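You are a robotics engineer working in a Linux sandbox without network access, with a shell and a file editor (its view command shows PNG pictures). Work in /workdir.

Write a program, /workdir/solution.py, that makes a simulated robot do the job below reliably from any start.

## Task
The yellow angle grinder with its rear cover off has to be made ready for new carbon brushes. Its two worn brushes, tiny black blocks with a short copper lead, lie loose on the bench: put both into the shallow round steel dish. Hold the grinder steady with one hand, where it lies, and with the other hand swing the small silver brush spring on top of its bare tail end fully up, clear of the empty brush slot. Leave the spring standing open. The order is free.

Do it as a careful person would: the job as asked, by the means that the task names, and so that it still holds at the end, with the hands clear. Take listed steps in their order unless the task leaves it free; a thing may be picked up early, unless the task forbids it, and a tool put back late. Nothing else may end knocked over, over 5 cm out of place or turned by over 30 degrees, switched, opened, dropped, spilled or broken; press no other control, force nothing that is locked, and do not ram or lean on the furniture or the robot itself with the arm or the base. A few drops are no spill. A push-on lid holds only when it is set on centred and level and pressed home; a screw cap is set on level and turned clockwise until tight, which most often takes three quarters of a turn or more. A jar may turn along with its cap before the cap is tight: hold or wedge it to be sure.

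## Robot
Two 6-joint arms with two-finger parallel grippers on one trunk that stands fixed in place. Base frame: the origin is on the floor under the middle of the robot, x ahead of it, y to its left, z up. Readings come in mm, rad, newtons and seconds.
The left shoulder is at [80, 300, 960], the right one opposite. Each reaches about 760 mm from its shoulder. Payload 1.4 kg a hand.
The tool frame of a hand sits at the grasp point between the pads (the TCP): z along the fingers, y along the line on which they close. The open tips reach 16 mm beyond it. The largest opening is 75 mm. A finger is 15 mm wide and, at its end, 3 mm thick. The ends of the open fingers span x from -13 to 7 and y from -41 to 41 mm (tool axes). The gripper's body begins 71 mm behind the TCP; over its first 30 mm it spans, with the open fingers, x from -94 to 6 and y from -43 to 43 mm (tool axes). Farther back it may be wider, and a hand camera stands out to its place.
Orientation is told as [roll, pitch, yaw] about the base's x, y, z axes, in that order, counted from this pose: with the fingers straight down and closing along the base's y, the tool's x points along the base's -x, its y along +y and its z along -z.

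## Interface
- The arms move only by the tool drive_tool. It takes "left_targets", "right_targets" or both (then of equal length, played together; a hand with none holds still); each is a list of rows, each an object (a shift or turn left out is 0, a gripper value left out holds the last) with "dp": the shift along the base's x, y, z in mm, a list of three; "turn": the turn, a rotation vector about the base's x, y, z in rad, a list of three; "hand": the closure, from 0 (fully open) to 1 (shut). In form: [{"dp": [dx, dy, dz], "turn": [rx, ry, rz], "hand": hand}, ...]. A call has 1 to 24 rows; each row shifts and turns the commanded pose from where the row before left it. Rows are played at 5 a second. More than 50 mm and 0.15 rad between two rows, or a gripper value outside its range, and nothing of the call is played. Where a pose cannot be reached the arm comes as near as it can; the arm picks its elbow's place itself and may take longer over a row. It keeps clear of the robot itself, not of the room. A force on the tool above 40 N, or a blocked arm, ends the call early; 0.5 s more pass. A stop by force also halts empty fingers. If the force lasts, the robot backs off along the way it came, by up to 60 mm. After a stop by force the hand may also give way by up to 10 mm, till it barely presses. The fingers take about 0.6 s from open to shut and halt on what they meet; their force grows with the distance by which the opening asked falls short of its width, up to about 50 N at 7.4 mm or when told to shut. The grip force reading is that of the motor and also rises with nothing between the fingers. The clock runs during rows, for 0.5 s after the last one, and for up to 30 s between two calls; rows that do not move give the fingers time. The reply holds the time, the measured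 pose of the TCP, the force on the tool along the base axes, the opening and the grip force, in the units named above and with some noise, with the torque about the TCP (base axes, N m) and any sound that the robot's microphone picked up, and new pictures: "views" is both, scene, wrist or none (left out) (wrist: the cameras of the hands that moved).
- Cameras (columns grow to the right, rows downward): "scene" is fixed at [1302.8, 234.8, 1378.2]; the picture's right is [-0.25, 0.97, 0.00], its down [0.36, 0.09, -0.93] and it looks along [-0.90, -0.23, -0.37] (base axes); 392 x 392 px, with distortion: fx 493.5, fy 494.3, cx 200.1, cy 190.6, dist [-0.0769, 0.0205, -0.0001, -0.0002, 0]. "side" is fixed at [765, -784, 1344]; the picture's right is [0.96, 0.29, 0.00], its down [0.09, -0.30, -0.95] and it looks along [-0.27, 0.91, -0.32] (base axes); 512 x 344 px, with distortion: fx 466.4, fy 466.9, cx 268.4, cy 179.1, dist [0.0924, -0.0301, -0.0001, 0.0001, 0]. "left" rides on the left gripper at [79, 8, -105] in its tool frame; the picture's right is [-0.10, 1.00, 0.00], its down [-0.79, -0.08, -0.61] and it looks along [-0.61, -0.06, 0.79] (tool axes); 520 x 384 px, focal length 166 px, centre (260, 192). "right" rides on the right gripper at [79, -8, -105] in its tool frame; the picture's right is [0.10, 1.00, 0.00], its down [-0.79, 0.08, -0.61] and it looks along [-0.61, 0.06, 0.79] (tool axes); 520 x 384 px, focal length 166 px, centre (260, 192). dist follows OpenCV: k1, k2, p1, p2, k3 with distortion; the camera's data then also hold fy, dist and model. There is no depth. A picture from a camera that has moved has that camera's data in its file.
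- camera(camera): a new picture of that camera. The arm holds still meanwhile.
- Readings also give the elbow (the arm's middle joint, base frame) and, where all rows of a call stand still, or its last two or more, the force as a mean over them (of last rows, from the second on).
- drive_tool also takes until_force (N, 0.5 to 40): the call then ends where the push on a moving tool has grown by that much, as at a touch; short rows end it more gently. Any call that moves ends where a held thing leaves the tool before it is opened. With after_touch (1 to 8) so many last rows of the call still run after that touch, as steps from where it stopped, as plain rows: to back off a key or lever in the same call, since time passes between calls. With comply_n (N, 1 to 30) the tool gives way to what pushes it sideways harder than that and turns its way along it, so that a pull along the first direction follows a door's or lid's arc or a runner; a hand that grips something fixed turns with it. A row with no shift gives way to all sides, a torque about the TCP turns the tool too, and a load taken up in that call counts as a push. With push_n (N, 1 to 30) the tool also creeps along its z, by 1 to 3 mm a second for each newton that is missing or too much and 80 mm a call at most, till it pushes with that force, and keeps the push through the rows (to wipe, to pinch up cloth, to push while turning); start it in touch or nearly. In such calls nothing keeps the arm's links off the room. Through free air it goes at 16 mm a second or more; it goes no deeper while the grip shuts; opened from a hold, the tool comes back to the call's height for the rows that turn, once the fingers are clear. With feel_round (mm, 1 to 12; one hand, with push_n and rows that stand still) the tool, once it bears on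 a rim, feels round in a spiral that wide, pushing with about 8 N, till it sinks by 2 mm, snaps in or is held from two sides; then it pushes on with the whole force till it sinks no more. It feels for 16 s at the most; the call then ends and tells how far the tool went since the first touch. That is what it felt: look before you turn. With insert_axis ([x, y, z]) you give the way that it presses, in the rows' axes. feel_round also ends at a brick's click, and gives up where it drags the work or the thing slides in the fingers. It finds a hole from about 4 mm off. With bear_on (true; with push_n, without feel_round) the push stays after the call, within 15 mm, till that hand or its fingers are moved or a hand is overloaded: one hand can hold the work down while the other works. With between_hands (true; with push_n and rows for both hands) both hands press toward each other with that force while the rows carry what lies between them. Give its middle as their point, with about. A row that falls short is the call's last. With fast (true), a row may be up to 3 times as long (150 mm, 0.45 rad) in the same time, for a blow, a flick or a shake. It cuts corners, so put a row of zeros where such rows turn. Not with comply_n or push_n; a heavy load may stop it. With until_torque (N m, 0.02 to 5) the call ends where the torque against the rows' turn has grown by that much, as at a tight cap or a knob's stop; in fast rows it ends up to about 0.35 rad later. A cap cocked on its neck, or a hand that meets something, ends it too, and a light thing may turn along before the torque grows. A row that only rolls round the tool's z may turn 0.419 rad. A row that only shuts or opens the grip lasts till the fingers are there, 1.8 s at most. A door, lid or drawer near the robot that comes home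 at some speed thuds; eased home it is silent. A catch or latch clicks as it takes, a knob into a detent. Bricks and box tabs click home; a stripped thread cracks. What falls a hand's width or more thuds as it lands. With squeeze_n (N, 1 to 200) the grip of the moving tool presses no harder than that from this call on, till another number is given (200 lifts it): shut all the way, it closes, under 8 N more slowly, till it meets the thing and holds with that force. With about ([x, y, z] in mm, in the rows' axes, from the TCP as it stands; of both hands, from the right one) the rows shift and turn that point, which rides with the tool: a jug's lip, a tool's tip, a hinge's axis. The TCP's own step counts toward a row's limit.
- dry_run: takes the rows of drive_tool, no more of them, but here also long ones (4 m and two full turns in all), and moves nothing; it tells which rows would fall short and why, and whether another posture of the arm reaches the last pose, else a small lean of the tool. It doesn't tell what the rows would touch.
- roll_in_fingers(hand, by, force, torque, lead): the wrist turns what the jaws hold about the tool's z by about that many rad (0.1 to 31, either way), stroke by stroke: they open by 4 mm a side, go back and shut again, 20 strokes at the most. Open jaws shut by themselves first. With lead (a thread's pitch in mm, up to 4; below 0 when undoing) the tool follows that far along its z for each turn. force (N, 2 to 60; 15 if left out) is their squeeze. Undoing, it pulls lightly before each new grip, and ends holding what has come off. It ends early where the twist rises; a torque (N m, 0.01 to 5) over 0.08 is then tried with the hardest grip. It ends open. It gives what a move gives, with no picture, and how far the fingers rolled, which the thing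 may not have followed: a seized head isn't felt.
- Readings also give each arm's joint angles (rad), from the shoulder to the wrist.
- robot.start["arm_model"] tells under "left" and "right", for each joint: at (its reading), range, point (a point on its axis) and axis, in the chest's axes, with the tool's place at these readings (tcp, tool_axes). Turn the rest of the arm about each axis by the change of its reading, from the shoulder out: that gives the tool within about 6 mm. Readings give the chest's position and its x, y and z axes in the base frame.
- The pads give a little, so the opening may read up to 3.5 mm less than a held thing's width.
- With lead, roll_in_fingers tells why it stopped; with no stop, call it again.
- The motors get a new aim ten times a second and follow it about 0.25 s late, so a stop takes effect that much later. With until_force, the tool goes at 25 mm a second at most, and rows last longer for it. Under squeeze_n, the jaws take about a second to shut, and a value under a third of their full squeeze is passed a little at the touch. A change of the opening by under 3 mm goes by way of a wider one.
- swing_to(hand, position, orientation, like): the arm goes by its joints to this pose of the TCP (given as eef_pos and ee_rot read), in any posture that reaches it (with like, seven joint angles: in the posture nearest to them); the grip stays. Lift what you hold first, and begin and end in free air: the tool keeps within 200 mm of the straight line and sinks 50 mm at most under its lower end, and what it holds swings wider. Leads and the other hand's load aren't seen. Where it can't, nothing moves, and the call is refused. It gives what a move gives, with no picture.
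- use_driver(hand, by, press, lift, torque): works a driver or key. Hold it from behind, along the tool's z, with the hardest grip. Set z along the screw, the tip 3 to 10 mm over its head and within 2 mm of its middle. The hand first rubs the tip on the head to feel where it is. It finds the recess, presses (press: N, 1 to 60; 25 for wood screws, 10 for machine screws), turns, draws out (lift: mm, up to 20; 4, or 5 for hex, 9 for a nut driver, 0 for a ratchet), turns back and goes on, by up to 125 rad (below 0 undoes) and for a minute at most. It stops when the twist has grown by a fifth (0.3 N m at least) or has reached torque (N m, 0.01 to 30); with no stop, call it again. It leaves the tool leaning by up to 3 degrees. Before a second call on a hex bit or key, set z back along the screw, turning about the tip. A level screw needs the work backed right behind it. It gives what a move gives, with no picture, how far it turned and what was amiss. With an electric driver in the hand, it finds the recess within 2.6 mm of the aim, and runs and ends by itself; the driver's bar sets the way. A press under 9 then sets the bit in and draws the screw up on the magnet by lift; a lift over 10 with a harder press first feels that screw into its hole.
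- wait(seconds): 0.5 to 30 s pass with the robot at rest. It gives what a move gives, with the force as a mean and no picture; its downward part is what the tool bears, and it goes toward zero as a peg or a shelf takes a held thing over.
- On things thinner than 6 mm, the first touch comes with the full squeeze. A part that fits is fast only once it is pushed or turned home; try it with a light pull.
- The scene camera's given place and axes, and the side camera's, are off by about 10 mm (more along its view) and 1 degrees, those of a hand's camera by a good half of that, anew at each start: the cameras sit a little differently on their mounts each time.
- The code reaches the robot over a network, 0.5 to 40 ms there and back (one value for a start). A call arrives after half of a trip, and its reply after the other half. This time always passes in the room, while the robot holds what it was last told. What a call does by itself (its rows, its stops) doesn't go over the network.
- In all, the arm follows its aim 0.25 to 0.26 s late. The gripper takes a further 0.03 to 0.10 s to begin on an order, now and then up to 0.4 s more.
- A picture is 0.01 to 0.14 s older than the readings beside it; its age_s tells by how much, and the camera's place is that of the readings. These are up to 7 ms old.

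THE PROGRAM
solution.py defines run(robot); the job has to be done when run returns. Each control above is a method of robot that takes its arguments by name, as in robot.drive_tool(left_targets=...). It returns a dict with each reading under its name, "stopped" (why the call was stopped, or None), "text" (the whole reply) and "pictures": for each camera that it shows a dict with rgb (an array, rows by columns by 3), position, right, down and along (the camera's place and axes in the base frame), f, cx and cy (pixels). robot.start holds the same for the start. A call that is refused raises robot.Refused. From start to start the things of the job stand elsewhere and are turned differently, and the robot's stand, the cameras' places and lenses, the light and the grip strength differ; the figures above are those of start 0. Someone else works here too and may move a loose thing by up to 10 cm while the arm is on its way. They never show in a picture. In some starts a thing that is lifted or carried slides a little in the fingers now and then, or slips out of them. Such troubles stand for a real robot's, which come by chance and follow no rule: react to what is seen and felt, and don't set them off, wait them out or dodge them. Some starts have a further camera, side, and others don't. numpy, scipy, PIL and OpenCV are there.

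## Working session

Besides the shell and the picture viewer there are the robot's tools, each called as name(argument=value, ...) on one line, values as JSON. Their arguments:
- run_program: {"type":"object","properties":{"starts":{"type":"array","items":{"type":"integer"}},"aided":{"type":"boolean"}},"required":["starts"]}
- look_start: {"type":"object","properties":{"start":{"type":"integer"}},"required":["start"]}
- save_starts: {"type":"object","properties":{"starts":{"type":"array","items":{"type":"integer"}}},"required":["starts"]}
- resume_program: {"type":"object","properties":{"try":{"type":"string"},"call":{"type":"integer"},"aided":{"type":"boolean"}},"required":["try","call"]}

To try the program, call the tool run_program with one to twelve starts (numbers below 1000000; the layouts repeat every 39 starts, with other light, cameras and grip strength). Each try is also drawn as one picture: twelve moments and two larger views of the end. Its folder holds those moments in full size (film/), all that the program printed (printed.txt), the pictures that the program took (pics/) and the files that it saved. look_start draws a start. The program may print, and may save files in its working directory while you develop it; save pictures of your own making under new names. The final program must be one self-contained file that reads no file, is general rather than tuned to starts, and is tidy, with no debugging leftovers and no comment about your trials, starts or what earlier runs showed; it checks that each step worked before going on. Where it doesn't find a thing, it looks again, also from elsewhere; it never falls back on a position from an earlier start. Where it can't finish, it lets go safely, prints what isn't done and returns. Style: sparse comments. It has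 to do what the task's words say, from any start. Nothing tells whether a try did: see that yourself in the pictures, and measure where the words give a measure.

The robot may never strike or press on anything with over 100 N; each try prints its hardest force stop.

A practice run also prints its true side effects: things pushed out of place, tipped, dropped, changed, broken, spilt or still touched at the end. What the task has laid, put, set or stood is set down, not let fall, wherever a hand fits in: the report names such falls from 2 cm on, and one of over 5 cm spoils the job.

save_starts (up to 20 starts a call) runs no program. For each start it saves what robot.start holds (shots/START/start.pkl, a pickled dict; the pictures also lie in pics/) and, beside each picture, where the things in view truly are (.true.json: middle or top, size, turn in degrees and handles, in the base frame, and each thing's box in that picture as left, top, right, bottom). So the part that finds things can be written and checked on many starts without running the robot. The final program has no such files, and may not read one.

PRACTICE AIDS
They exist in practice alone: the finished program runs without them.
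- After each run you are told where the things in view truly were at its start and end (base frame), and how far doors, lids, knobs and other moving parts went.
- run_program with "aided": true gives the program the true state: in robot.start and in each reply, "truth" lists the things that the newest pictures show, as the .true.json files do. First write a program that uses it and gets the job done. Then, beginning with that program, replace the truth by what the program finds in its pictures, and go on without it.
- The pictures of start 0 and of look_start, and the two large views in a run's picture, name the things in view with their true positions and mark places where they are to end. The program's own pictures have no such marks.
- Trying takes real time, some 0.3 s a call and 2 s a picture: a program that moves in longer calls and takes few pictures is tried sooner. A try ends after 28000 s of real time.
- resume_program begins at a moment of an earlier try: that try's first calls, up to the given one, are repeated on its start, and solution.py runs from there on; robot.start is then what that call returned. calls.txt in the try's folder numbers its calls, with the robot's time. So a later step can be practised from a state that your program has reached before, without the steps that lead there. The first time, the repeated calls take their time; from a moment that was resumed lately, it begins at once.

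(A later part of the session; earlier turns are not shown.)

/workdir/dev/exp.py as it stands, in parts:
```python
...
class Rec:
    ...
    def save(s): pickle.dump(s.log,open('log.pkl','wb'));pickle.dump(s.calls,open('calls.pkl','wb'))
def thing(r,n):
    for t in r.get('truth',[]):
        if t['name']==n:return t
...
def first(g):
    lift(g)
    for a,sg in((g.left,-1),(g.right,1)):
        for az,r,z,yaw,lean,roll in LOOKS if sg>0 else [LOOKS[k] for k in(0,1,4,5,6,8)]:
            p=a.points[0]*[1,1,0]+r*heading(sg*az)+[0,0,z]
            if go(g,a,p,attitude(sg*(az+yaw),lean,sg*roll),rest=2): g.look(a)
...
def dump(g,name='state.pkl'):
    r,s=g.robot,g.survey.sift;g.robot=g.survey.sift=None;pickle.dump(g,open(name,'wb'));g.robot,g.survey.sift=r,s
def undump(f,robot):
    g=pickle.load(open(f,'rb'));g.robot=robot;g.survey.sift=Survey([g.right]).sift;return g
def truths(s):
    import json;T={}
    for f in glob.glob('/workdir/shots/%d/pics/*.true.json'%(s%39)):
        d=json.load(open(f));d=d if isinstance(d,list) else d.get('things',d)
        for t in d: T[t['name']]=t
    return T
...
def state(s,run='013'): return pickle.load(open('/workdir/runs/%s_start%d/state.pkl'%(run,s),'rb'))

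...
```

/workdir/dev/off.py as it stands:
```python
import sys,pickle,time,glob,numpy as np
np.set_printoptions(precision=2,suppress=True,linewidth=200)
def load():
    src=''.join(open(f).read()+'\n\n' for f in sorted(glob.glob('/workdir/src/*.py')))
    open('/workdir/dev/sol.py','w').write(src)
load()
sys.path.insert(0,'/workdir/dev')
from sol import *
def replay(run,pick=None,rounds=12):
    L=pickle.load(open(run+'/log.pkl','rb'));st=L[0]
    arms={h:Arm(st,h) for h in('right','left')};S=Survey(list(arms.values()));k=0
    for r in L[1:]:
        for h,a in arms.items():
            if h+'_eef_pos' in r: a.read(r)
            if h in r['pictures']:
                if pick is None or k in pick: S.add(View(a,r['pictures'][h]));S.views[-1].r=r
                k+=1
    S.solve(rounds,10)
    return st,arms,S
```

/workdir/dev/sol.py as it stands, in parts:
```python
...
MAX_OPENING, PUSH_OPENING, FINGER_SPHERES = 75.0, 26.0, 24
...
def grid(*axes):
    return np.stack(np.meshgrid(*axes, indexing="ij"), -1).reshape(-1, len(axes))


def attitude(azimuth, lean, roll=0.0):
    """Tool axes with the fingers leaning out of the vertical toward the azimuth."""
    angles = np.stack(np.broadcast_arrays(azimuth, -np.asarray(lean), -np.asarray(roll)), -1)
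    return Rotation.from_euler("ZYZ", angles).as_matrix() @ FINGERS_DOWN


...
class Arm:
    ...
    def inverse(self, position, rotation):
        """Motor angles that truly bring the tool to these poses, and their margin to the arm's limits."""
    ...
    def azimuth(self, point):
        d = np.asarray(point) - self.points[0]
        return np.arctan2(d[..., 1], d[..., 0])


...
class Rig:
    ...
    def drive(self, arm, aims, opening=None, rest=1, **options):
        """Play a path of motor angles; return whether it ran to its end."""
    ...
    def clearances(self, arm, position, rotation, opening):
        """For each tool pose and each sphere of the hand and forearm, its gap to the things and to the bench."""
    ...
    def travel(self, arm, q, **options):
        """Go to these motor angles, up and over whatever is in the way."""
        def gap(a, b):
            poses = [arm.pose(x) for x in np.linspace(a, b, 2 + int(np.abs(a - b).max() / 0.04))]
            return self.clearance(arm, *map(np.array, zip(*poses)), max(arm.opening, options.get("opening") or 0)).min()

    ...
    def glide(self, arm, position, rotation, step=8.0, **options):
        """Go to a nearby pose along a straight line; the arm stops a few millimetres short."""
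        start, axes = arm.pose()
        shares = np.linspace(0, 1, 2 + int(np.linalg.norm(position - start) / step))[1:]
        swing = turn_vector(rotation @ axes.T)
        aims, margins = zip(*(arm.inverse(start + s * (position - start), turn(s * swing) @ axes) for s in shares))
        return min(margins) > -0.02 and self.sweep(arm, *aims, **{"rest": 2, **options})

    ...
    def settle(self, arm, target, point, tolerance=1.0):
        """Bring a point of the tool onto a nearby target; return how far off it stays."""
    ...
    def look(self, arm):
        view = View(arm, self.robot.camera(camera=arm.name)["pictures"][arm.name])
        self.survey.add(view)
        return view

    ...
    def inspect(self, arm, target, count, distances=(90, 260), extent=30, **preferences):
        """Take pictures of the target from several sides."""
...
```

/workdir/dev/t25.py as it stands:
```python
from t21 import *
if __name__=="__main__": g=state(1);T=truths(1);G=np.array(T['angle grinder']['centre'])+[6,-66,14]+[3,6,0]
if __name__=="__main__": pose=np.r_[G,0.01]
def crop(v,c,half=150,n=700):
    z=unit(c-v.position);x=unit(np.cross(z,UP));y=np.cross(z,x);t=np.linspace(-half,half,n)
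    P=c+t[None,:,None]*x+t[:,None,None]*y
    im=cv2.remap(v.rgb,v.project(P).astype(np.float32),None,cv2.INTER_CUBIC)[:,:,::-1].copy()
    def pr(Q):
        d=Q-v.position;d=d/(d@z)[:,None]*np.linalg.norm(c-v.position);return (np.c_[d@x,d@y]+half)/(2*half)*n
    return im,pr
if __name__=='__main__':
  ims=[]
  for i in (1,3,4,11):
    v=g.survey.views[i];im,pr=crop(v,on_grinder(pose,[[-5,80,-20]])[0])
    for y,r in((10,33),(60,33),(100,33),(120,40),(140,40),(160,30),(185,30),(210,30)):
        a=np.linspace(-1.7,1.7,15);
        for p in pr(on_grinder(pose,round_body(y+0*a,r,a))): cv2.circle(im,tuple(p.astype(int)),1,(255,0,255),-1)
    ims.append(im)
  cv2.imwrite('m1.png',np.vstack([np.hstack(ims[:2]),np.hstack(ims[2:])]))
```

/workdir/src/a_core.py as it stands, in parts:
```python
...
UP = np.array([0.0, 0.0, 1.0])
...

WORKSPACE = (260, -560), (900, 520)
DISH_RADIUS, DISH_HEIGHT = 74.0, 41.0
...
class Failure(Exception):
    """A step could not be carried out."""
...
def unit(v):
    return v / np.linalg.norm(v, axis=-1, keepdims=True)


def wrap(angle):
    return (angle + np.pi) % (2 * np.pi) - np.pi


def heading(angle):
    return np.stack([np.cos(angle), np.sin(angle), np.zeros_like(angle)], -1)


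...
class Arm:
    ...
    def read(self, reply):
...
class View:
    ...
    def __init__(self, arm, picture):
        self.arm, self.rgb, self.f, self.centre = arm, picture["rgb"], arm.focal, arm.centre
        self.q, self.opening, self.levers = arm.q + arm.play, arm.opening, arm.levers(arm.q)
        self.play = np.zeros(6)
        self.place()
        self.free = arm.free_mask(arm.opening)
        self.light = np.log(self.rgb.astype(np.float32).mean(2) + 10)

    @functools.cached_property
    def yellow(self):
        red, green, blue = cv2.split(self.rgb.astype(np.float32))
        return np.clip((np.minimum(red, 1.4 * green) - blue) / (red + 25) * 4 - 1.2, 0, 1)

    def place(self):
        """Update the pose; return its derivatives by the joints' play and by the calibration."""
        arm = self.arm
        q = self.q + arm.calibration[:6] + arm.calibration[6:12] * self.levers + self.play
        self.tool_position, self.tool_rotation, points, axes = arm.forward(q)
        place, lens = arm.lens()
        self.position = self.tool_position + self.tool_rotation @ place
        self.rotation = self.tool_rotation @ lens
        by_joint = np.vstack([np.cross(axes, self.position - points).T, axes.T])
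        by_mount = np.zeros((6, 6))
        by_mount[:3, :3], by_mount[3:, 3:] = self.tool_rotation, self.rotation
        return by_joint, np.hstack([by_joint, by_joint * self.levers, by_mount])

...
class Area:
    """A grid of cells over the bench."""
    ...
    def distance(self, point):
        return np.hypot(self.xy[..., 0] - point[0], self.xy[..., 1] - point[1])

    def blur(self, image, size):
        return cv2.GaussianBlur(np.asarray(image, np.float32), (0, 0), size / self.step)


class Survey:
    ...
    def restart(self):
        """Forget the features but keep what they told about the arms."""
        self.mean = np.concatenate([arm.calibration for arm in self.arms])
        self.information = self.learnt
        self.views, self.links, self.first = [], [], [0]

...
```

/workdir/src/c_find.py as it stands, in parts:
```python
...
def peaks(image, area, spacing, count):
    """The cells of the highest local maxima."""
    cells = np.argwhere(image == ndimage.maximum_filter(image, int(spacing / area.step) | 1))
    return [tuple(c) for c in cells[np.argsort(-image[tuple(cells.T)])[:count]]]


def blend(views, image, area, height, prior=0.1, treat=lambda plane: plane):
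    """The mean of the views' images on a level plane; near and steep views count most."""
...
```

View /workdir/dev/m1.png

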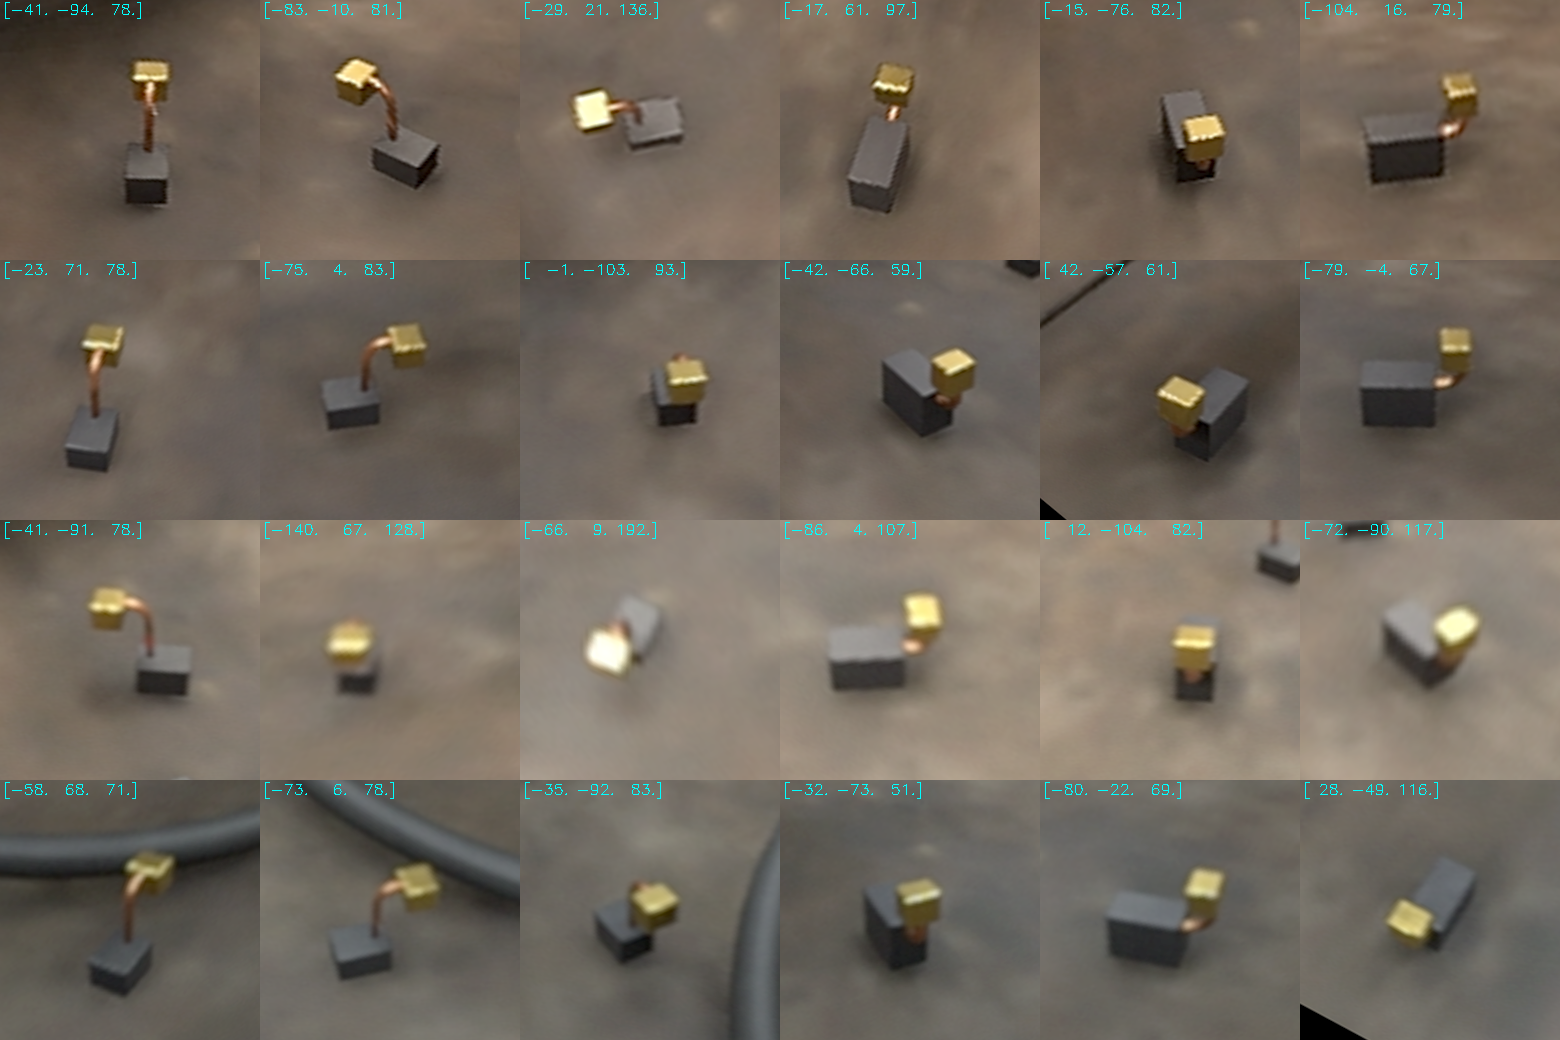

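```bash
cd /workdir && python - <<'E'
s=open('src/a_core.py').read()
s=s.replace('''    def place(self):
        """Update the pose''','''    @functools.cached_property
    def contrast(self):
        """How much more like brass and like carbon each pixel is than its surroundings."""
        ratio = np.log((self.rgb + np.float32(10)) / (cv2.medianBlur(self.rgb, 41) + np.float32(10)))
        return (ratio @ np.float32([0.9, 0.7, -0.9])).clip(-0.3, 1), (ratio @ np.float32([-1.2, -0.4, 0.6])).clip(-0.1, 0.8)

    def place(self):
        """Update the pose''')
open('src/a_core.py','w').write(s)
s=open('src/c_find.py').read()
s+='''

def spots(image, area, size, reach, rank):
    """How far the image stands out from a ring round each cell, of which the highest rank - 1 places may be taken."""
    image = area.blur(image, size)
    shifts = np.round(reach * heading(np.arange(12) * np.pi / 6)[:, :2] / area.step)
    ring = np.sort([ndimage.shift(image, shift, order=0, mode="nearest") for shift in shifts], 0)
    return image - ring[-rank].clip(0)


def find_brushes(views, area, bench, count=8):
    """Places where a brass terminal shows beside a carbon block, as (score, block, terminal), the best first."""
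    heights = bench + np.arange(2, 17, 1.5)
    brass = np.array([spots(blend(views, lambda v: v.contrast[0], area, h, 0.2), area, 1, 8, 1) for h in heights])
    carbon = spots(blend(views, lambda v: v.contrast[1], area, bench + 2.5, 0.2), area, 1.5, 11, 2)
    found = []
    for cell in peaks(brass.max(0), area, 18, 8 * count):
        near = np.where(area.distance(area.xy[cell]) < 14, carbon, 0)
        score = np.sqrt(max(brass.max(0)[cell] * near.max(), 0))
        found.append((score, np.r_[area.xy.reshape(-1, 2)[near.argmax()], bench],
                      np.r_[area.xy[cell], heights[brass[(...,) + cell].argmax()]]))
    return sorted(found, key=lambda f: -f[0])[:count]
'''
open('src/c_find.py','w').write(s)
E
cd dev && cat > t42.py <<'E'
from t25 import crop
from exp import *
rows=[]
for s in(1,10,13,6):
    g=state(s,'014');T=truths(s);off=g.room.dish-T['steel parts dish']['centre'];off[2]=g.bench-920;row=[]
    for n in('worn','used'):
        c=T[n+' carbon brush']['centre']+off
        t=time.time();F=find_brushes(g.close[n],Area(c-30,c+30,.5),g.bench,3);sc,b,te=F[0];print(s,n,[round(float(f[0]),2) for f in F],b-c,te-b,np.degrees(np.arctan2(*(te-b)[1::-1])),T[n+' carbon brush']['yaw'],time.time()-t)
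        for v in g.close[n]:
            im,pr=crop(v,b+[0,0,6],18,260);im=(255*(im/255)**.7).astype(np.uint8)
            for p in pr(np.array([b+[0,0,2.5],te])): cv2.circle(im,tuple(p.astype(int)),2,(0,255,0),-1)
            row.append(im)
    rows.append(np.hstack(row))
cv2.imwrite('m1.png',np.vstack(rows))
E
python t42.py
```

```text
1 worn [0.53, 0.08, 0.05] [-2.5 -6.  -7. ] [ 8.5 11.  11. ] 52.305759533310834 63.0 0.21181893348693848
1 used [0.57, 0.04, 0.04] [ 0.  2. -7.] [ 3.5 -6.5 11. ] -61.69924423399363 -90.0 0.2732229232788086
10 worn [0.5, 0.11, 0.1] [ 0.5  3.  -7. ] [ 4.  -5.  12.5] -51.34019174590991 -85.0 0.19467735290527344
10 used [0.56, 0.23, 0.05] [ 2.   2.5 -7. ] [ 2.5 -5.5 11. ] -65.55604521958347 -90.0 0.272249698638916
13 worn [0.51, 0.14, 0.04] [ 2.  -2.5 -7. ] [-2.   8.5 11. ] 103.2405199151872 149.0 0.13249564170837402
13 used [0.58, 0.06, 0.02] [-1.  3. -7.] [ 4.5 -5.  11. ] -48.01278750418334 -90.0 0.13068056106567383
6 worn [0.62, 0.15, 0.11] [-6.  4. -7.] [ 5.  -7.5 12.5] -56.309932474020215 -79.0 0.21802902221679688
6 used [0.6, 0.34, 0.07] [-2.5 -0.5 -7. ] [ 1.5 -4.5 12.5] -71.56505117707799 -90.0 0.15072202682495117
```

View /workdir/dev/m1.png

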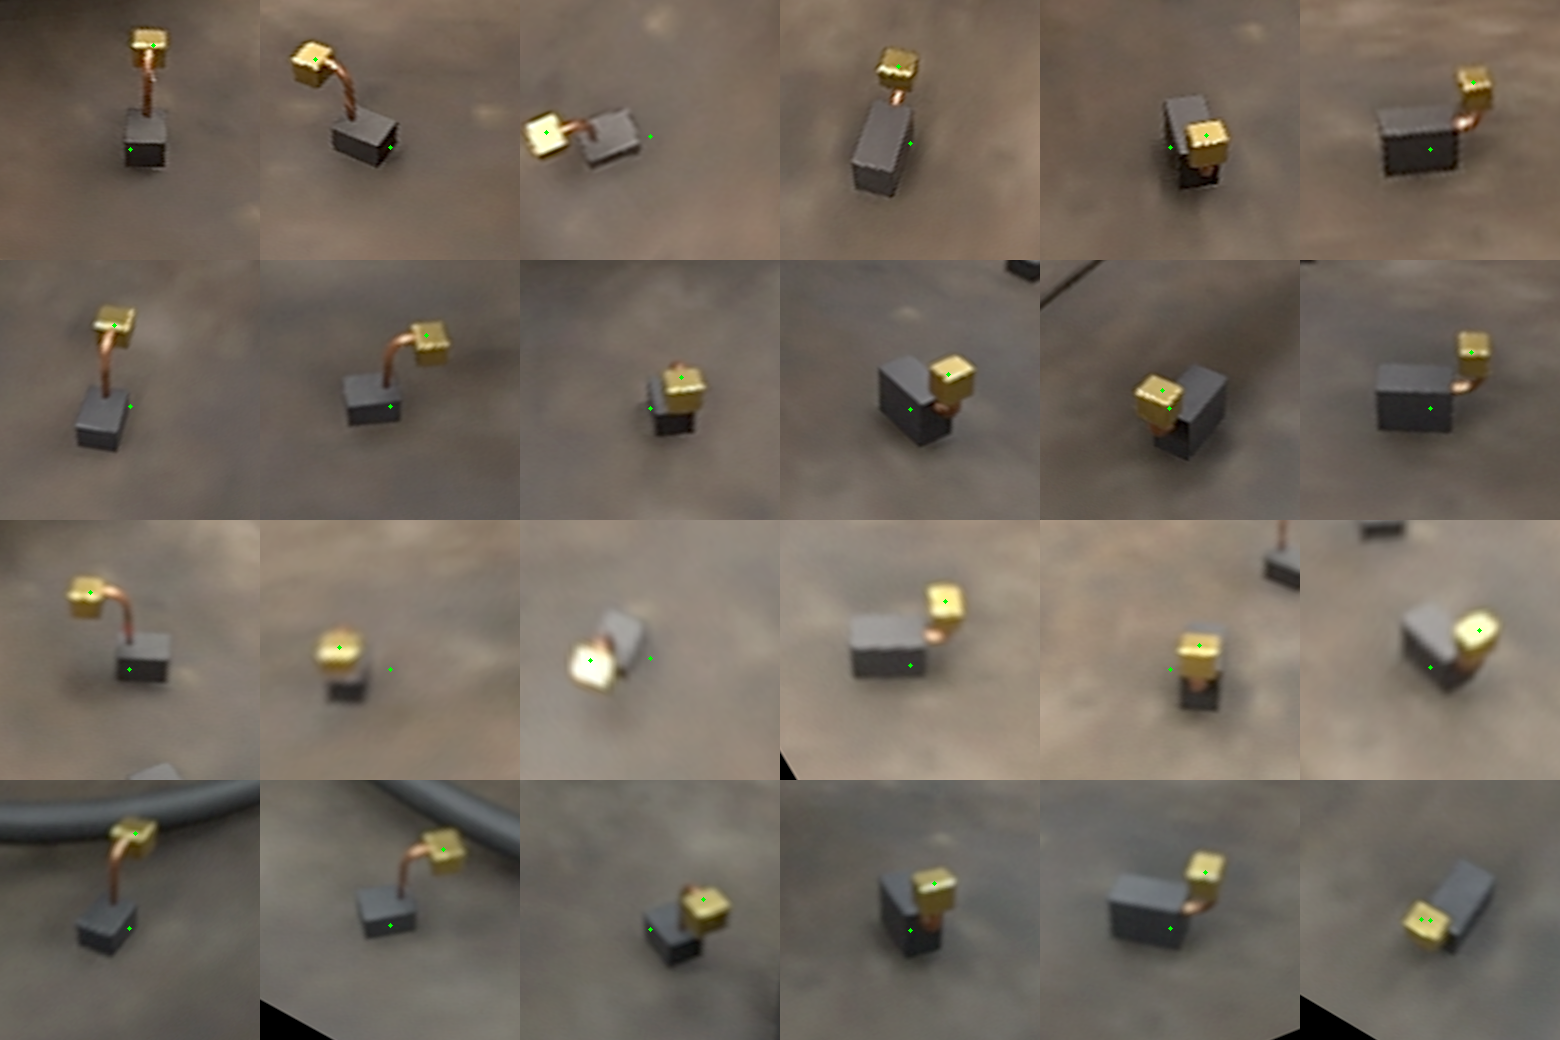

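```bash
cd /workdir && for s in 1 10 13 6; do tail -1 runs/014_start$s/calls.txt; done; cat runs/014_start1/solution.py; cat > solution.py <<'E'
import sys,os;sys.path.insert(0,'/workdir/dev')
from exp import *
import sol,re
def run(robot):
    rec=Rec(robot)
    def TR(n):
        r=rec.camera(camera='right');t=thing(r,n+' carbon brush');return t and (t['centre'],t['yaw'],t['tilt'])
    s=re.search(r'start(\d+)',os.getcwd()).group(1)
    g=undump('/workdir/runs/014_start%s/state.pkl'%s,rec);a=g.right
    T=truths(int(s));off=g.room.dish-T['steel parts dish']['centre'];off[2]=g.bench-920
    for n in('worn','used'):
        c=T[n+' carbon brush']['centre']+off
        sc,b,te=find_brushes(g.close[n],Area(c-30,c+30,.5),g.bench,3)[0]
        az,lean,roll=grid(np.arange(-.8,.8,.1),np.arange(.2,1.3,.05),np.arange(-1.6,1.7,.2)).T
        R=attitude(a.azimuth(te)+az,lean,roll);pt=np.array([1,0,12.]);P=te-R@pt
        q,m=a.inverse(P,R);cl=g.clearances(a,P,R,20);gap=np.minimum(*cl)[:,FINGER_SPHERES:].min(1)
        cost=abs(R[:,2,1])+.3*lean;cost[(m<.05)|(gap<8)|(q[:,2]<.6)]=np.inf;k=cost.argmin();R=R[k];P=P[k]
        print(n,te,az[k],lean[k],roll[k],gap[k],cost[k],TR(n))
        g.travel(a,a.inverse(P+[0,0,25],R)[0],opening=20)
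        g.settle(a,te+[0,0,18],pt,2);g.glide(a,P,R,step=4);print(g.settle(a,te,pt),TR(n))
        g.drive(a,[],opening=0,rest=7,squeeze_n=10);print(a.opening,g.reply['right_finger_force'],TR(n))
        g.glide(a,P+[0,0,30],R);print(a.opening,TR(n),g.reply['text'][:200])
        g.glide(a,P,R);g.drive(a,[],opening=20,rest=4);print(TR(n));g.glide(a,P+[0,0,30],R)
    rec.save();dump(g,'state2.pkl')
E
```

```text
101 202.3 s drive_tool
95 159.6 s drive_tool
100 194.2 s drive_tool
94 188.2 s drive_tool
import sys,os;sys.path.insert(0,'/workdir/dev')
from exp import *
def run(robot):
    s=int(os.getcwd().split('start')[-1]);rec=Rec(robot)
    g=Rig(rec);first(g);g.bench,sl=calibrate(g.survey);furnish(g)
    T=truths(s);off=g.room.dish-T['steel parts dish']['centre'];off[2]=g.bench-920
    a=g.right
    g.close={}
    for n in('worn','used'):
        g.close[n]=g.inspect(a,T[n+' carbon brush']['centre']+off,3,(80,260),30)
    g.close['tail']=g.inspect(a,on_grinder(g.room.grinder,[[-4,-8,0]])[0],3,(60,200),25,bias=np.array([0,-.4,.3]))
    print([v.support for v in g.survey.views[15:]])
    P=on_grinder(g.room.grinder,[[-4,-8,45]])[0];R=attitude(a.azimuth(P),.55,0)
    g.travel(a,a.inverse(P,R)[0])
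    for d in([0,0,0],[0,0,-5],[0,0,-10],[4,0,-10],[8,2,-10],[8,2,-8],[8,-2,-8]):
        n=len(rec.log);e0=P+d-a.pose()[0];g.settle(a,P+d);print(d,e0,P+d-a.pose()[0],len(rec.log)-n,np.degrees(a.aim-a.q))
    print(len(rec.log)-1,g.reply['time_s'])
    rec.save();dump(g)
```

resume_program(try="014_start1", call=101, aided=true)

```text
start 1: the program ran to its end; ended at 251 s after 42 calls; force stops 0; side effects: none; picture: runs/022_start1/film.png
truly, at the start (base frame, mm): worn carbon brush middle [660.0, -75.0, 927.0], turned 63.0 degrees; steel parts dish middle [665.0, 30.0, 941.0], turned -90.0 degrees; used carbon brush middle [650.0, -126.0, 927.0], turned -90.0 degrees; angle grinder middle [531.0, 132.0, 959.0], turned 0.0 degrees; solder spool middle [509.0, 392.0, 938.0], turned -90.0 degrees; rear cover middle [530.0, -291.0, 950.0], turned 1.0 degrees; worn grinding disc middle [530.0, 248.0, 938.0], turned -90.0 degrees; disc guard middle [540.0, 219.0, 940.0], turned to -0.0 degrees (shut -40.0, open 40.0); spindle lock button middle [520.0, 207.0, 1002.0], slid to -0.0 (shut 0.0, open 4.0); cross-head screwdriver middle [519.0, -113.0, 928.0], turned -66.0 degrees; tape lock slider middle [599.0, 384.0, 937.0], slid to 0.0 (shut 0.0, open 6.0); grinder switch middle [565.0, 121.0, 963.0], slid to -0.0 (shut 0.0, open 12.0); grinder cord middle [629.0, -381.0, 929.0]; tape measure middle [635.0, 381.0, 937.0], turned -87.0 degrees; side handle middle [464.0, 610.0, 941.0], turned 172.0 degrees; soldering gun middle [587.0, 607.0, 936.0], turned -103.0 degrees
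truly, at the end (base frame, mm): worn carbon brush middle [662.0, -76.0, 927.0], turned 54.0 degrees; steel parts dish middle [665.0, 30.0, 941.0], turned -90.0 degrees; used carbon brush middle [654.0, -124.0, 927.0], turned -40.0 degrees; angle grinder middle [531.0, 132.0, 959.0], turned 1.0 degrees; grinder plug middle [740.0, -159.0, 933.0], turned -70.0 degrees; solder offcut middle [576.0, -61.0, 921.0], turned -90.0 degrees; cross-head screwdriver middle [519.0, -112.0, 928.0], turned -67.0 degrees; spindle lock button middle [520.0, 207.0, 1002.0], slid to -0.0 (shut 0.0, open 4.0); combination pliers handle middle [753.0, -266.0, 929.0], turned to 0.0 degrees (shut 0.0, open 32.0); rear cover middle [530.0, -290.0, 950.0], turned 2.0 degrees; worn grinding disc middle [530.0, 248.0, 938.0], turned -90.0 degrees; combination pliers middle [768.0, -293.0, 929.0], turned 178.0 degrees; solder spool middle [509.0, 392.0, 938.0], turned -90.0 degrees; disc guard middle [540.0, 219.0, 940.0], turned to 0.0 degrees (shut -40.0, open 40.0); pin spanner middle [819.0, 7.0, 924.0], turned -84.0 degrees; tape lock slider middle [599.0, 384.0, 937.0], slid to 0.0 (shut 0.0, open 6.0)
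truly, parts that move: disc guard turns from -40 (shut) to 40 (open) degrees: -0 at the start, -0 to -0 on the way, 0 at the end; spindle lock button slides from 0 (shut) to 4 (open) mm: -0 at the start, -0 to -0 on the way, -0 at the end; tape lock slider slides from 0 (shut) to 6 (open) mm: 0 at the start, 0 to 0 on the way, 0 at the end; grinder switch slides from 0 (shut) to 12 (open) mm: -0 at the start, -0 to -0 on the way, -0 at the end; brush box flap turns from 0 (shut) to 130 (open) degrees: -0 at the start, -0 to -0 on the way, -0 at the end; combination pliers handle turns from 0 (shut) to 32 (open) degrees: 0 at the start, 0 to 0 on the way, 0 at the end; upper brush spring turns from 0 (shut) to 80 (open) degrees: 0 at the start, 0 to 0 on the way, 0 at the end
worn [669.   -64.   930.76] 0.4999999999999998 0.8999999999999999 -0.2000000000000004 10.928696138587497 0.4256230329294557 ([660.0, -75.0, 927.0], 63.0, 0)
0.8671916880465684 ([660.0, -75.0, 927.0], 63.0, 0)
4.0 21.8 ([660.0, -75.0, 928.0], 54.0, 9)
4.0 ([660.0, -75.0, 928.0], 54.0, 9) time_s: 224.6
left_eef_pos: [439.9, 301.3, 1108.8]
left_ee_rot: [-0.693, -0.042, 0.923]
left_force: [0.2, 0.2, 0.1]
left_mean force: [0.59, 0.35, 0.34]
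left_moment: [0.01, 0.03, 0.02]
left_gripper_wid
([662.0, -76.0, 927.0], 54.0, 0)
used [ 656.5  -124.5   930.76] -2.220446049250313e-16 0.7499999999999998 -4.440892098500626e-16 10.197465896606445 0.2250000000000002 ([650.0, -126.0, 927.0], -90.0, 90)
0.9252677987690392 ([652.0, -126.0, 927.0], -90.0, 90)
3.9 14.7 ([652.0, -125.0, 927.0], -169.0, 90)
3.9 ([652.0, -125.0, 958.0], -168.0, 90) time_s: 245.4
left_eef_pos: [439.8, 301.3, 1108.9]
left_ee_rot: [-0.693, -0.042, 0.923]
left_force: [1.1, -0.6, 0.1]
left_mean force: [0.67, 0.28, -0.09]
left_moment: [0.01, 0.02, 0.03]
left_gripper_w
([654.0, -124.0, 927.0], -40.0, 90)
```

```bash
cd /workdir/dev && cat > t43.py <<'E'
from exp import *
D=[]
for s in(1,10,13,6):
    g=state(s,'014');T=truths(s);off=g.room.dish-T['steel parts dish']['centre'];off[2]=g.bench-920;row=[]
    for n in('worn','used'):
        c=T[n+' carbon brush']['centre']+off
        sc,b,te=find_brushes(g.close[n],Area(c-30,c+30,.5),g.bench,3)[0];D.append((g.close[n],te,g.bench,T[n+' carbon brush']['yaw']))
ims=[]
for w,cl,h in(([-1.2,-.4,.6],.25,3.5),([-2,0,1.6],.3,3.5),([-2,0,1.6],.2,3.5),([-1.5,0,1.],.2,3.5),([-1.5,0,1.],.2,4.5),([-1.5,0,1.],.15,3.5)):
    o=[];row=[]
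    for W,te,bench,yaw in D:
        A=Area(te-22,te+22,.5)
        def cue(v):
            r=np.log((v.rgb+np.float32(10))/(cv2.medianBlur(v.rgb,41)+np.float32(10)));return (r@np.float32(w)).clip(0,cl)/cl
        m=blend(W,cue,A,bench+h);S=spots(m,A,2.5,10,3);S[A.distance(te)>15]=0
        b=A.xy.reshape(-1,2)[S.argmax()];d=te[:2]-b;o.append((np.hypot(*d),wrap(np.arctan2(d[1],d[0])-np.radians(yaw))*57.3,S.max()))
        row.append(cv2.resize((m*255).clip(0,255).astype(np.uint8),(180,180)))
    print(w,cl,h);print(np.array(o).T);ims.append(np.hstack(row))
cv2.imwrite('m1.png',np.vstack(ims))
E
python t43.py
```

```text
[-1.2, -0.4, 0.6] 0.25 3.5
[[ 14.85   8.94   7.63   0.5    9.06   7.91   8.28   8.08]
 [-18.    26.57  26.61  90.01 -65.35  55.31  14.02  21.8 ]
 [  0.39   0.34   0.35   0.22   0.43   0.42   0.46   0.4 ]]
[-2, 0, 1.6] 0.3 3.5
[[ 10.26   9.12   8.86   7.07   9.01   8.5    9.01   9.06]
 [-19.98   9.46  11.39   8.13 -39.56  28.07   8.44   6.34]
 [  0.45   0.53   0.59   0.4    0.45   0.37   0.67   0.54]]
[-2, 0, 1.6] 0.2 3.5
[[ 10.26   9.22   8.86   8.     8.38   7.83   9.01  10.05]
 [-19.98  12.53  11.39   0.   -41.65  26.57   8.44   5.71]
 [  0.56   0.55   0.6    0.39   0.52   0.33   0.68   0.51]]
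[-1.5, 0, 1.0] 0.2 3.5
[[ 12.38   8.73   8.86   6.08   8.02   8.6    9.01   9.55]
 [-19.64  13.24  11.39   9.46 -55.43  35.54   8.44   6.01]
 [  0.43   0.5    0.57   0.29   0.47   0.38   0.67   0.47]]
[-1.5, 0, 1.0] 0.2 4.5
[[ 12.04   9.49   9.01   9.66   9.12   8.51   8.94   9.71]
 [-21.37  18.44  14.44  21.25 -49.54  40.24  15.57  11.89]
 [  0.39   0.51   0.52   0.25   0.43   0.37   0.61   0.44]]
[-1.5, 0, 1.0] 0.15 3.5
[[ 12.38   9.22   8.86   9.06   8.02   7.43   8.28   9.55]
 [-19.64  12.53  11.39   6.34 -55.43  47.73  14.02   6.01]
 [  0.49   0.52   0.58   0.28   0.51   0.36   0.67   0.44]]
```

View /workdir/dev/m1.png

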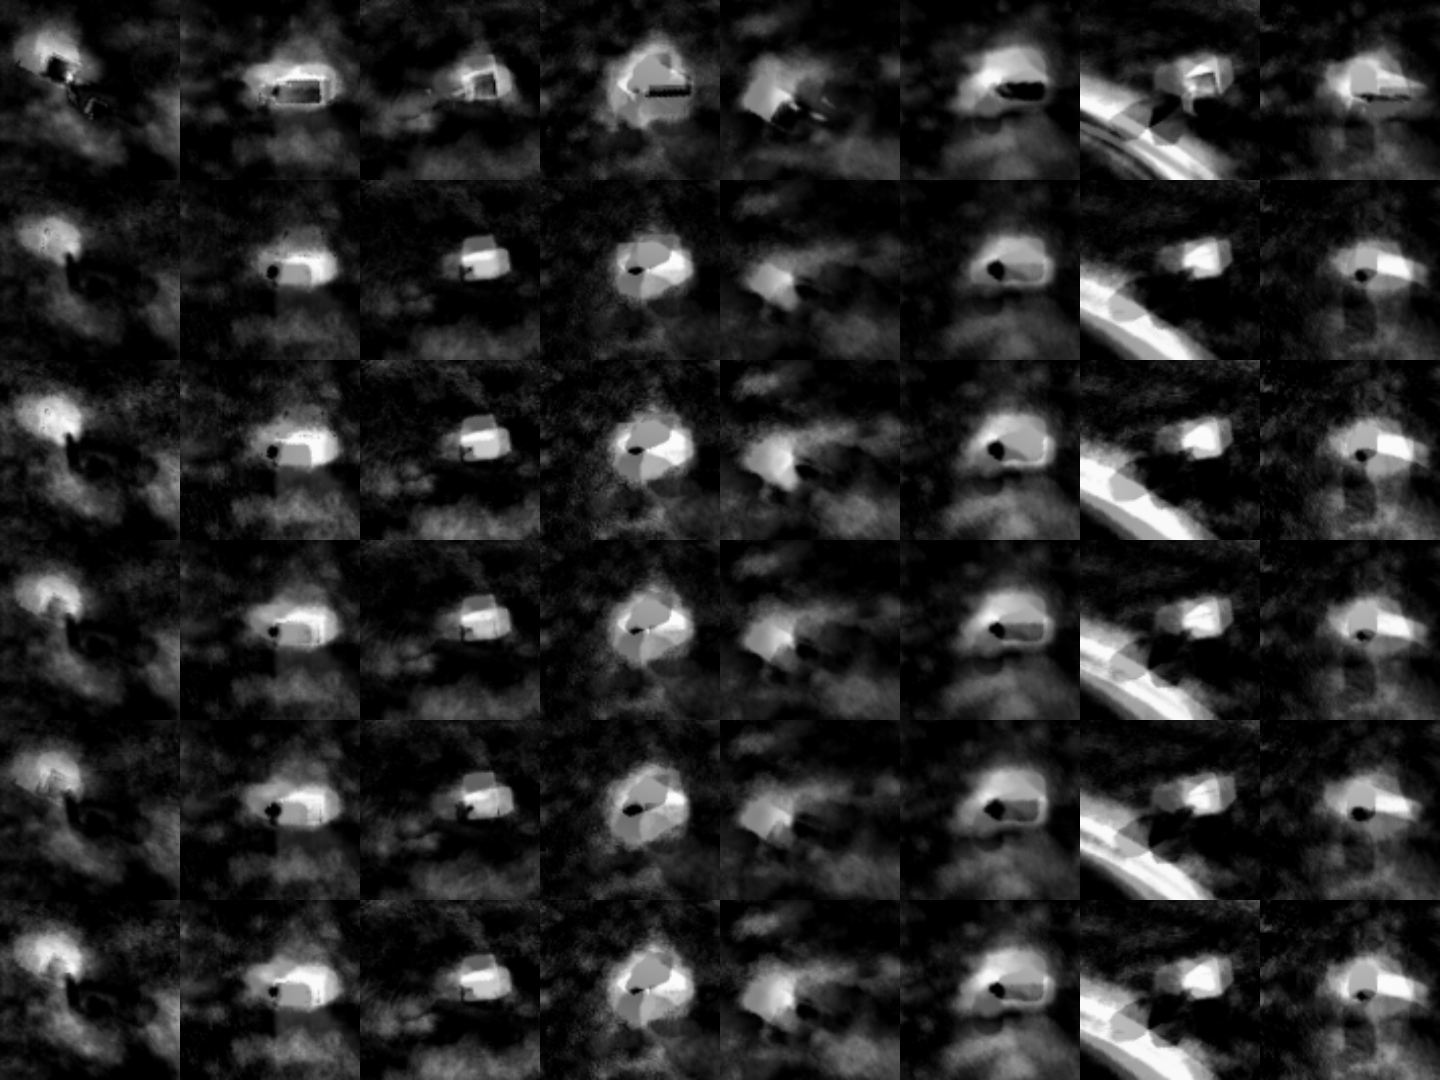

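```bash
cd /workdir && python - <<'E'
s=open('src/a_core.py').read()
s=s.replace("ratio @ np.float32([-1.2, -0.4, 0.6])).clip(-0.1, 0.8)","ratio @ np.float32([-1.2, -0.4, 0.6])).clip(-0.1, 0.8)")
s=s.replace("WORKSPACE = ","PINCH_OPENING, PINCH_POINT, TIP_CORNERS = 17.0, np.array([0.5, 0, 11.5]), ([-5.5, 5.5], [-1, 1], [15.0])\n\nWORKSPACE = ")
open('src/a_core.py','w').write(s)
E
cat > src/f_brush.py <<'E'
# --------------------------------------------------------------- the brushes

def attitudes(arm, point):
    """A wide choice of tool axes for work at this point."""
    swing, lean, roll = grid(np.arange(-0.9, 0.91, 0.1), np.arange(0, 1.5, 0.04), np.arange(-1.9, 1.91, 0.1)).T
    return attitude(arm.azimuth(point) + swing, lean, roll)


def strain(rig, arm, position, rotation, opening):
    """A cost for tool poses that grows near the arm's limits and near obstacles, and is infinite beyond them."""
    q, margin = arm.inverse(position, rotation)
    cost, k = np.full(len(q), np.inf), margin > 0
    things, bench = rig.clearances(arm, position[k], rotation[k], opening)
    gap = np.minimum(things, bench)[:, FINGER_SPHERES:].min(1)
    tips = things[:, :FINGER_SPHERES].min(1)
    cost[k] = (np.clip(0.9 - q[k, 2], 0, 1) ** 2 * 1.5 + np.clip(1 - margin[k] / 0.1, 0, 1) * 0.3
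               + np.clip(1 - gap / 16, 0, 9) ** 2 + np.clip(1 - tips / 6, 0, 9) ** 2 * 0.5 + np.where(gap < 0, np.inf, 0))
    return cost


def plan_pinch(rig, arm, block, terminal, W=(1, 0.5)):
    """Tool axes for pinching the brush by its terminal, and where the pinch point goes."""
    rotation = attitudes(arm, terminal)
    rotation = rotation[arm.inverse(terminal - rotation @ PINCH_POINT, rotation)[1] > 0]
    corners = grid(*TIP_CORNERS) * [1, PINCH_OPENING / 2 + 2.8, 1] - PINCH_POINT
    lowest = terminal[2] + (rotation[:, 2] @ corners.T).min(1) - rig.room.bench
    raised = np.maximum(0.5 - lowest, 0)
    target = terminal + raised[:, None] * UP
    position = target - rotation @ PINCH_POINT
    cost = np.maximum(strain(rig, arm, position, rotation, PINCH_OPENING),
                      strain(rig, arm, position - 13 * rotation[..., 2], rotation, PINCH_OPENING))
    along = unit((terminal - block) * [1, 1, 0])
    cost += W[0] * rotation[:, 2, 1] ** 2 + W[1] * (rotation[..., 1] @ along) ** 2 + 0.2 * raised
    if not np.isfinite(cost).any():
        raise Failure("a brush is out of reach")
    k = cost.argmin()
    print("pinch cost %.2f lean %.2f tilt %.2f align %.2f low %.1f bend %.2f" % (cost[k], np.arccos(-rotation[k, 2, 2]), rotation[k, 2, 1], rotation[k, :, 1] @ along, lowest[k], arm.inverse(position[k], rotation[k])[0][2]),
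          "gap %.1f" % np.minimum(*rig.clearances(arm, position[k], rotation[k], PINCH_OPENING))[FINGER_SPHERES:].min())
    return target[k], rotation[k]


def sight_terminal(view, terminal):
    """How far the terminal shows from its expected place, at its own height, and how clearly."""
    area = Area(terminal - 18, terminal + 18, 0.4)
    brass = spots(blend([view], lambda v: v.contrast[0], area, terminal[2]), area, 1.3, 8, 2)
    brass[area.distance(terminal) > 8] = 0
    return np.r_[area.xy.reshape(-1, 2)[brass.argmax()] - terminal[:2], 0], brass.max()


def pick_brush(rig, arm, block, terminal, **kw):
    """Pinch the brush by its terminal and lift it; return whether it is held."""
    target, rotation = plan_pinch(rig, arm, block, terminal, **kw)
    back, offset = -rotation[:, 2], rotation @ PINCH_POINT
    hover = target + 20 * back + 14 * UP
    rig.travel(arm, arm.inverse(hover - offset, rotation)[0], opening=PINCH_OPENING)
    rig.settle(arm, hover, PINCH_POINT, 2.5)
    shift, clarity = sight_terminal(rig.look(arm), terminal)
    print("sight", shift, clarity)
    if clarity < 0.15:
        return False
    target = target + shift
    rig.glide(arm, target + 12 * back - offset, rotation, step=4)
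    e1 = rig.settle(arm, target + 10 * back, PINCH_POINT, 1.5)
    t1 = TRUTH()
    rig.glide(arm, target - offset, rotation, step=3)
    e2 = rig.settle(arm, target, PINCH_POINT)
    print("settled %.1f %.1f" % (e1, e2), t1, TRUTH())
    rig.drive(arm, [], opening=0, rest=7, squeeze_n=15)
    print("shut", arm.opening, TRUTH())
    rig.glide(arm, hover + shift + 8 * UP - offset, rotation, step=5)
    print("lifted", arm.opening, TRUTH())
    rig.last = target, rotation
    return arm.opening > 1.5
E
cat > solution.py <<'E'
import sys,os;sys.path.insert(0,'/workdir/dev')
from exp import *
import sol,re
def run(robot):
    rec=Rec(robot)
    s=re.search(r'start(\d+)',os.getcwd()).group(1)
    g=undump('/workdir/runs/014_start%s/state.pkl'%s,rec);a=g.right
    T=truths(int(s));off=g.room.dish-T['steel parts dish']['centre'];off[2]=g.bench-920
    for n in('used','worn'):
        def TR():
            r=rec.camera(camera='right');t=thing(r,n+' carbon brush');return t and '%d,%d,%d/%d/%d'%(*t['centre'],t['yaw'],t['tilt'])
        sol.TRUTH=TR
        c=T[n+' carbon brush']['centre']+off;W=g.close[n]
        for w in ((0,3),(3,0),(1,.5),(0,3)):
            sc,b,te=find_brushes(W,Area(c-30,c+30,.5),g.bench,3)[0];print('==',n,w,sc,b,te-b,TR());c=te
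            if pick_brush(g,a,b,te,W=w):
                t,R=g.last;g.glide(a,t-R@PINCH_POINT+[0,0,3],R,step=4);g.drive(a,[],opening=25,rest=4);g.glide(a,t-R@PINCH_POINT-20*R[:,2]+[0,0,20],R)
            g.survey.restart()
            W=g.inspect(a,c,3,(80,260),30)
    rec.save();dump(g,'state2.pkl')
E
```

```text
(no output)
```

resume_program(try="014_start1", call=101, aided=true)

```text
start 1: the program ran to its end; ended at 597 s after 274 calls; force stops 0; side effects: grinder cover was pushed out of place; picture: runs/023_start1/film.png
truly, at the start (base frame, mm): worn carbon brush middle [660.0, -75.0, 927.0], turned 63.0 degrees; steel parts dish middle [665.0, 30.0, 941.0], turned -90.0 degrees; used carbon brush middle [650.0, -126.0, 927.0], turned -90.0 degrees; angle grinder middle [531.0, 132.0, 959.0], turned 0.0 degrees; solder spool middle [509.0, 392.0, 938.0], turned -90.0 degrees; rear cover middle [530.0, -291.0, 950.0], turned 1.0 degrees; worn grinding disc middle [530.0, 248.0, 938.0], turned -90.0 degrees; disc guard middle [540.0, 219.0, 940.0], turned to -0.0 degrees (shut -40.0, open 40.0); spindle lock button middle [520.0, 207.0, 1002.0], slid to -0.0 (shut 0.0, open 4.0); cross-head screwdriver middle [519.0, -113.0, 928.0], turned -66.0 degrees; tape lock slider middle [599.0, 384.0, 937.0], slid to 0.0 (shut 0.0, open 6.0); grinder switch middle [565.0, 121.0, 963.0], slid to -0.0 (shut 0.0, open 12.0); grinder cord middle [629.0, -381.0, 929.0]; tape measure middle [635.0, 381.0, 937.0], turned -87.0 degrees; side handle middle [464.0, 610.0, 941.0], turned 172.0 degrees; soldering gun middle [587.0, 607.0, 936.0], turned -103.0 degrees
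truly, at the end (base frame, mm): worn carbon brush middle [643.0, -72.0, 925.0], turned 21.0 degrees; steel parts dish middle [665.0, 30.0, 941.0], turned -90.0 degrees; used carbon brush middle [648.0, -150.0, 923.0], turned 14.0 degrees; angle grinder middle [531.0, 132.0, 959.0], turned 1.0 degrees; grinder plug middle [740.0, -159.0, 933.0], turned -70.0 degrees; cross-head screwdriver middle [525.0, -111.0, 930.0], turned -65.0 degrees; spindle lock button middle [520.0, 207.0, 1002.0], slid to -0.0 (shut 0.0, open 4.0); combination pliers handle middle [753.0, -266.0, 929.0], turned to 0.0 degrees (shut 0.0, open 32.0); guard clamp lever middle [509.0, 271.0, 955.0], turned to -0.0 degrees (shut 0.0, open 70.0); pin spanner middle [819.0, 7.0, 924.0], turned -84.0 degrees; rear cover middle [596.0, -288.0, 950.0], turned -8.0 degrees; worn grinding disc middle [530.0, 248.0, 938.0], turned -90.0 degrees; combination pliers middle [768.0, -293.0, 929.0], turned 178.0 degrees; solder spool middle [509.0, 392.0, 938.0], turned -90.0 degrees; disc guard middle [540.0, 219.0, 940.0], turned to 0.0 degrees (shut -40.0, open 40.0); tape lock slider middle [599.0, 384.0, 937.0], slid to 0.0 (shut 0.0, open 6.0)
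truly, parts that move: disc guard turns from -40 (shut) to 40 (open) degrees: -0 at the start, -0 to -0 on the way, 0 at the end; spindle lock button slides from 0 (shut) to 4 (open) mm: -0 at the start, -0 to -0 on the way, -0 at the end; tape lock slider slides from 0 (shut) to 6 (open) mm: 0 at the start, 0 to 0 on the way, 0 at the end; grinder switch slides from 0 (shut) to 12 (open) mm: -0 at the start, -0 to -0 on the way, -0 at the end; upper brush spring turns from 0 (shut) to 80 (open) degrees: 0 at the start, 0 to 0 on the way, 0 at the end; guard clamp lever turns from 0 (shut) to 70 (open) degrees: -0 at the start, -0 to -0 on the way, -0 at the end; brush box flap turns from 0 (shut) to 130 (open) degrees: -0 at the start, -0 to -0 on the way, -0 at the end; combination pliers handle turns from 0 (shut) to 32 (open) degrees: 0 at the start, 0 to 0 on the way, 0 at the end
== used (0, 3) 0.5656098 [ 653.   -118.    919.76] [ 3.5 -6.5 11. ] 650,-126,927/-90/90
pinch cost 0.00 lean 0.68 tilt -0.63 align 0.00 low 1.0 bend 1.09 gap 35.3
sight [0.4 0.8 0. ] 0.7101483
settled 0.5 0.9 650,-126,927/-90/90 650,-126,927/-90/90
shut 5.5 652,-126,928/143/85
lifted 5.4 639,-130,951/129/84
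== used (3, 0) 0.639142 [ 652.   -116.5   919.76] [ 9. -9. 11.] 650,-128,927/-59/90
pinch cost 0.20 lean 0.76 tilt -0.14 align -0.93 low 3.5 bend 0.76 gap 10.5
sight [0.8 0.4 0. ] 0.4376053
settled 0.8 0.9 650,-128,927/-59/90 646,-130,927/52/90
shut 6.0 643,-134,930/130/71
lifted 6.0 633,-137,954/129/71
== used (1, 0.5) 0.55978954 [ 656.   -129.5   919.76] [12.  -5.5  2. ] 655,-140,926/-28/152
pinch cost 1.62 lean 0.76 tilt 0.14 align -0.24 low -5.5 bend 0.65 gap 7.5
sight [ 1.2 -2.4  0. ] 0.3577779
settled 1.0 0.4 655,-140,926/-28/152 655,-140,926/-28/152
shut 3.6 653,-147,924/-11/85
lifted 3.6 640,-151,945/-11/86
== used (0, 3) 0.28384188 [ 650.5  -136.    919.76] [13.5  2.   2. ] 651,-146,923/-12/90
pinch cost 1.41 lean 0.72 tilt 0.00 align -0.12 low -3.9 bend 0.58 gap 8.3
sight [2.4 0.  0. ] 0.5016684
settled 1.5 0.9 651,-146,923/-12/90 651,-146,923/-12/90
shut 3.2 651,-150,924/15/95
lifted 3.2 637,-154,948/16/95
== worn (0, 3) 0.5273049 [660.5  -75.   919.76] [ 8.5 11.  11. ] 660,-75,927/63/0
pinch cost 0.04 lean 0.84 tilt -0.48 align -0.06 low 0.4 bend 0.82 gap 16.3
sight [1.6 2.4 0. ] 0.6391068
settled 1.4 0.7 660,-75,927/63/0 660,-75,927/63/0
shut 5.3 661,-75,928/55/4
lifted 5.3 646,-81,950/55/2
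== worn (3, 0) 0.50197977 [663.5  -68.   919.76] [10.5  9.   3.5] 665,-70,925/46/58
pinch cost 1.38 lean 0.84 tilt 0.00 align 0.33 low -2.6 bend 0.55 gap 7.2
sight [-0.8  0.8  0. ] 0.55821496
settled 0.8 0.5 665,-70,925/47/58 665,-70,925/45/58
shut 4.2 663,-68,925/24/59
lifted 4.2 648,-73,952/24/60
== worn (1, 0.5) 0.5157978 [660.   -64.5  919.76] [12.   6.5  2. ] 660,-67,925/22/58
pinch cost 1.80 lean 0.84 tilt 0.00 align 0.12 low -4.1 bend 0.58 gap 5.5
sight [4.8 2.4 0. ] 0.3079334
settled 1.0 0.8 660,-67,925/22/58 660,-67,925/22/58
shut 4.0 660,-67,925/18/58
lifted 4.0 647,-71,951/18/59
== worn (0, 3) 0.3752499 [649.   -67.   919.76] [10.  5.  2.] 647,-71,925/19/58
pinch cost 1.81 lean 0.80 tilt 0.00 align 0.09 low -4.0 bend 0.65 gap 1.8
sight [2.8 1.2 0. ] 0.5175744
settled 1.1 0.7 647,-71,925/19/58 647,-71,925/19/58
shut 4.0 647,-73,926/22/58
lifted 4.0 632,-77,952/22/59
```

```bash
cd /workdir/dev && cat > t44.py <<'E'
from exp import *
run=sys.argv[1]
L=pickle.load(open(run+'/log.pkl','rb'));last={}
for i,r in enumerate(L):
    for t in r.get('truth',[]):
        if 'centre' not in t or 'brush' in t['name'] or 'moves' in t: continue
        c=np.array(t['centre'])
        if t['name'] in last and np.abs(c-last[t['name']][0]).max()>1.5: print(last[t['name']][1],'->',i,r['time_s'],t['name'],last[t['name']][0],c)
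        last[t['name']]=c,i
if len(sys.argv)>2:
    for i in range(int(sys.argv[2]),int(sys.argv[3])):
        r=L[i]
        if 'right_eef_pos' in r: print(i,r['time_s'],r['right_eef_pos'],r['right_ee_rot'],r['right_force'],r['right_elbow'],list(r['pictures']))
E
python t44.py /workdir/runs/023_start1
```

```text
135 -> 136 393.7 cross-head screwdriver [ 519. -112.  928.] [ 527. -111.  930.]
135 -> 136 393.7 rear cover [ 530. -290.  950.] [ 584. -289.  955.]
138 -> 139 400.2 rear cover [ 585. -289.  954.] [ 596. -288.  950.]
269 -> 270 593.8 cross-head screwdriver [ 527. -111.  930.] [ 525. -111.  930.]
```

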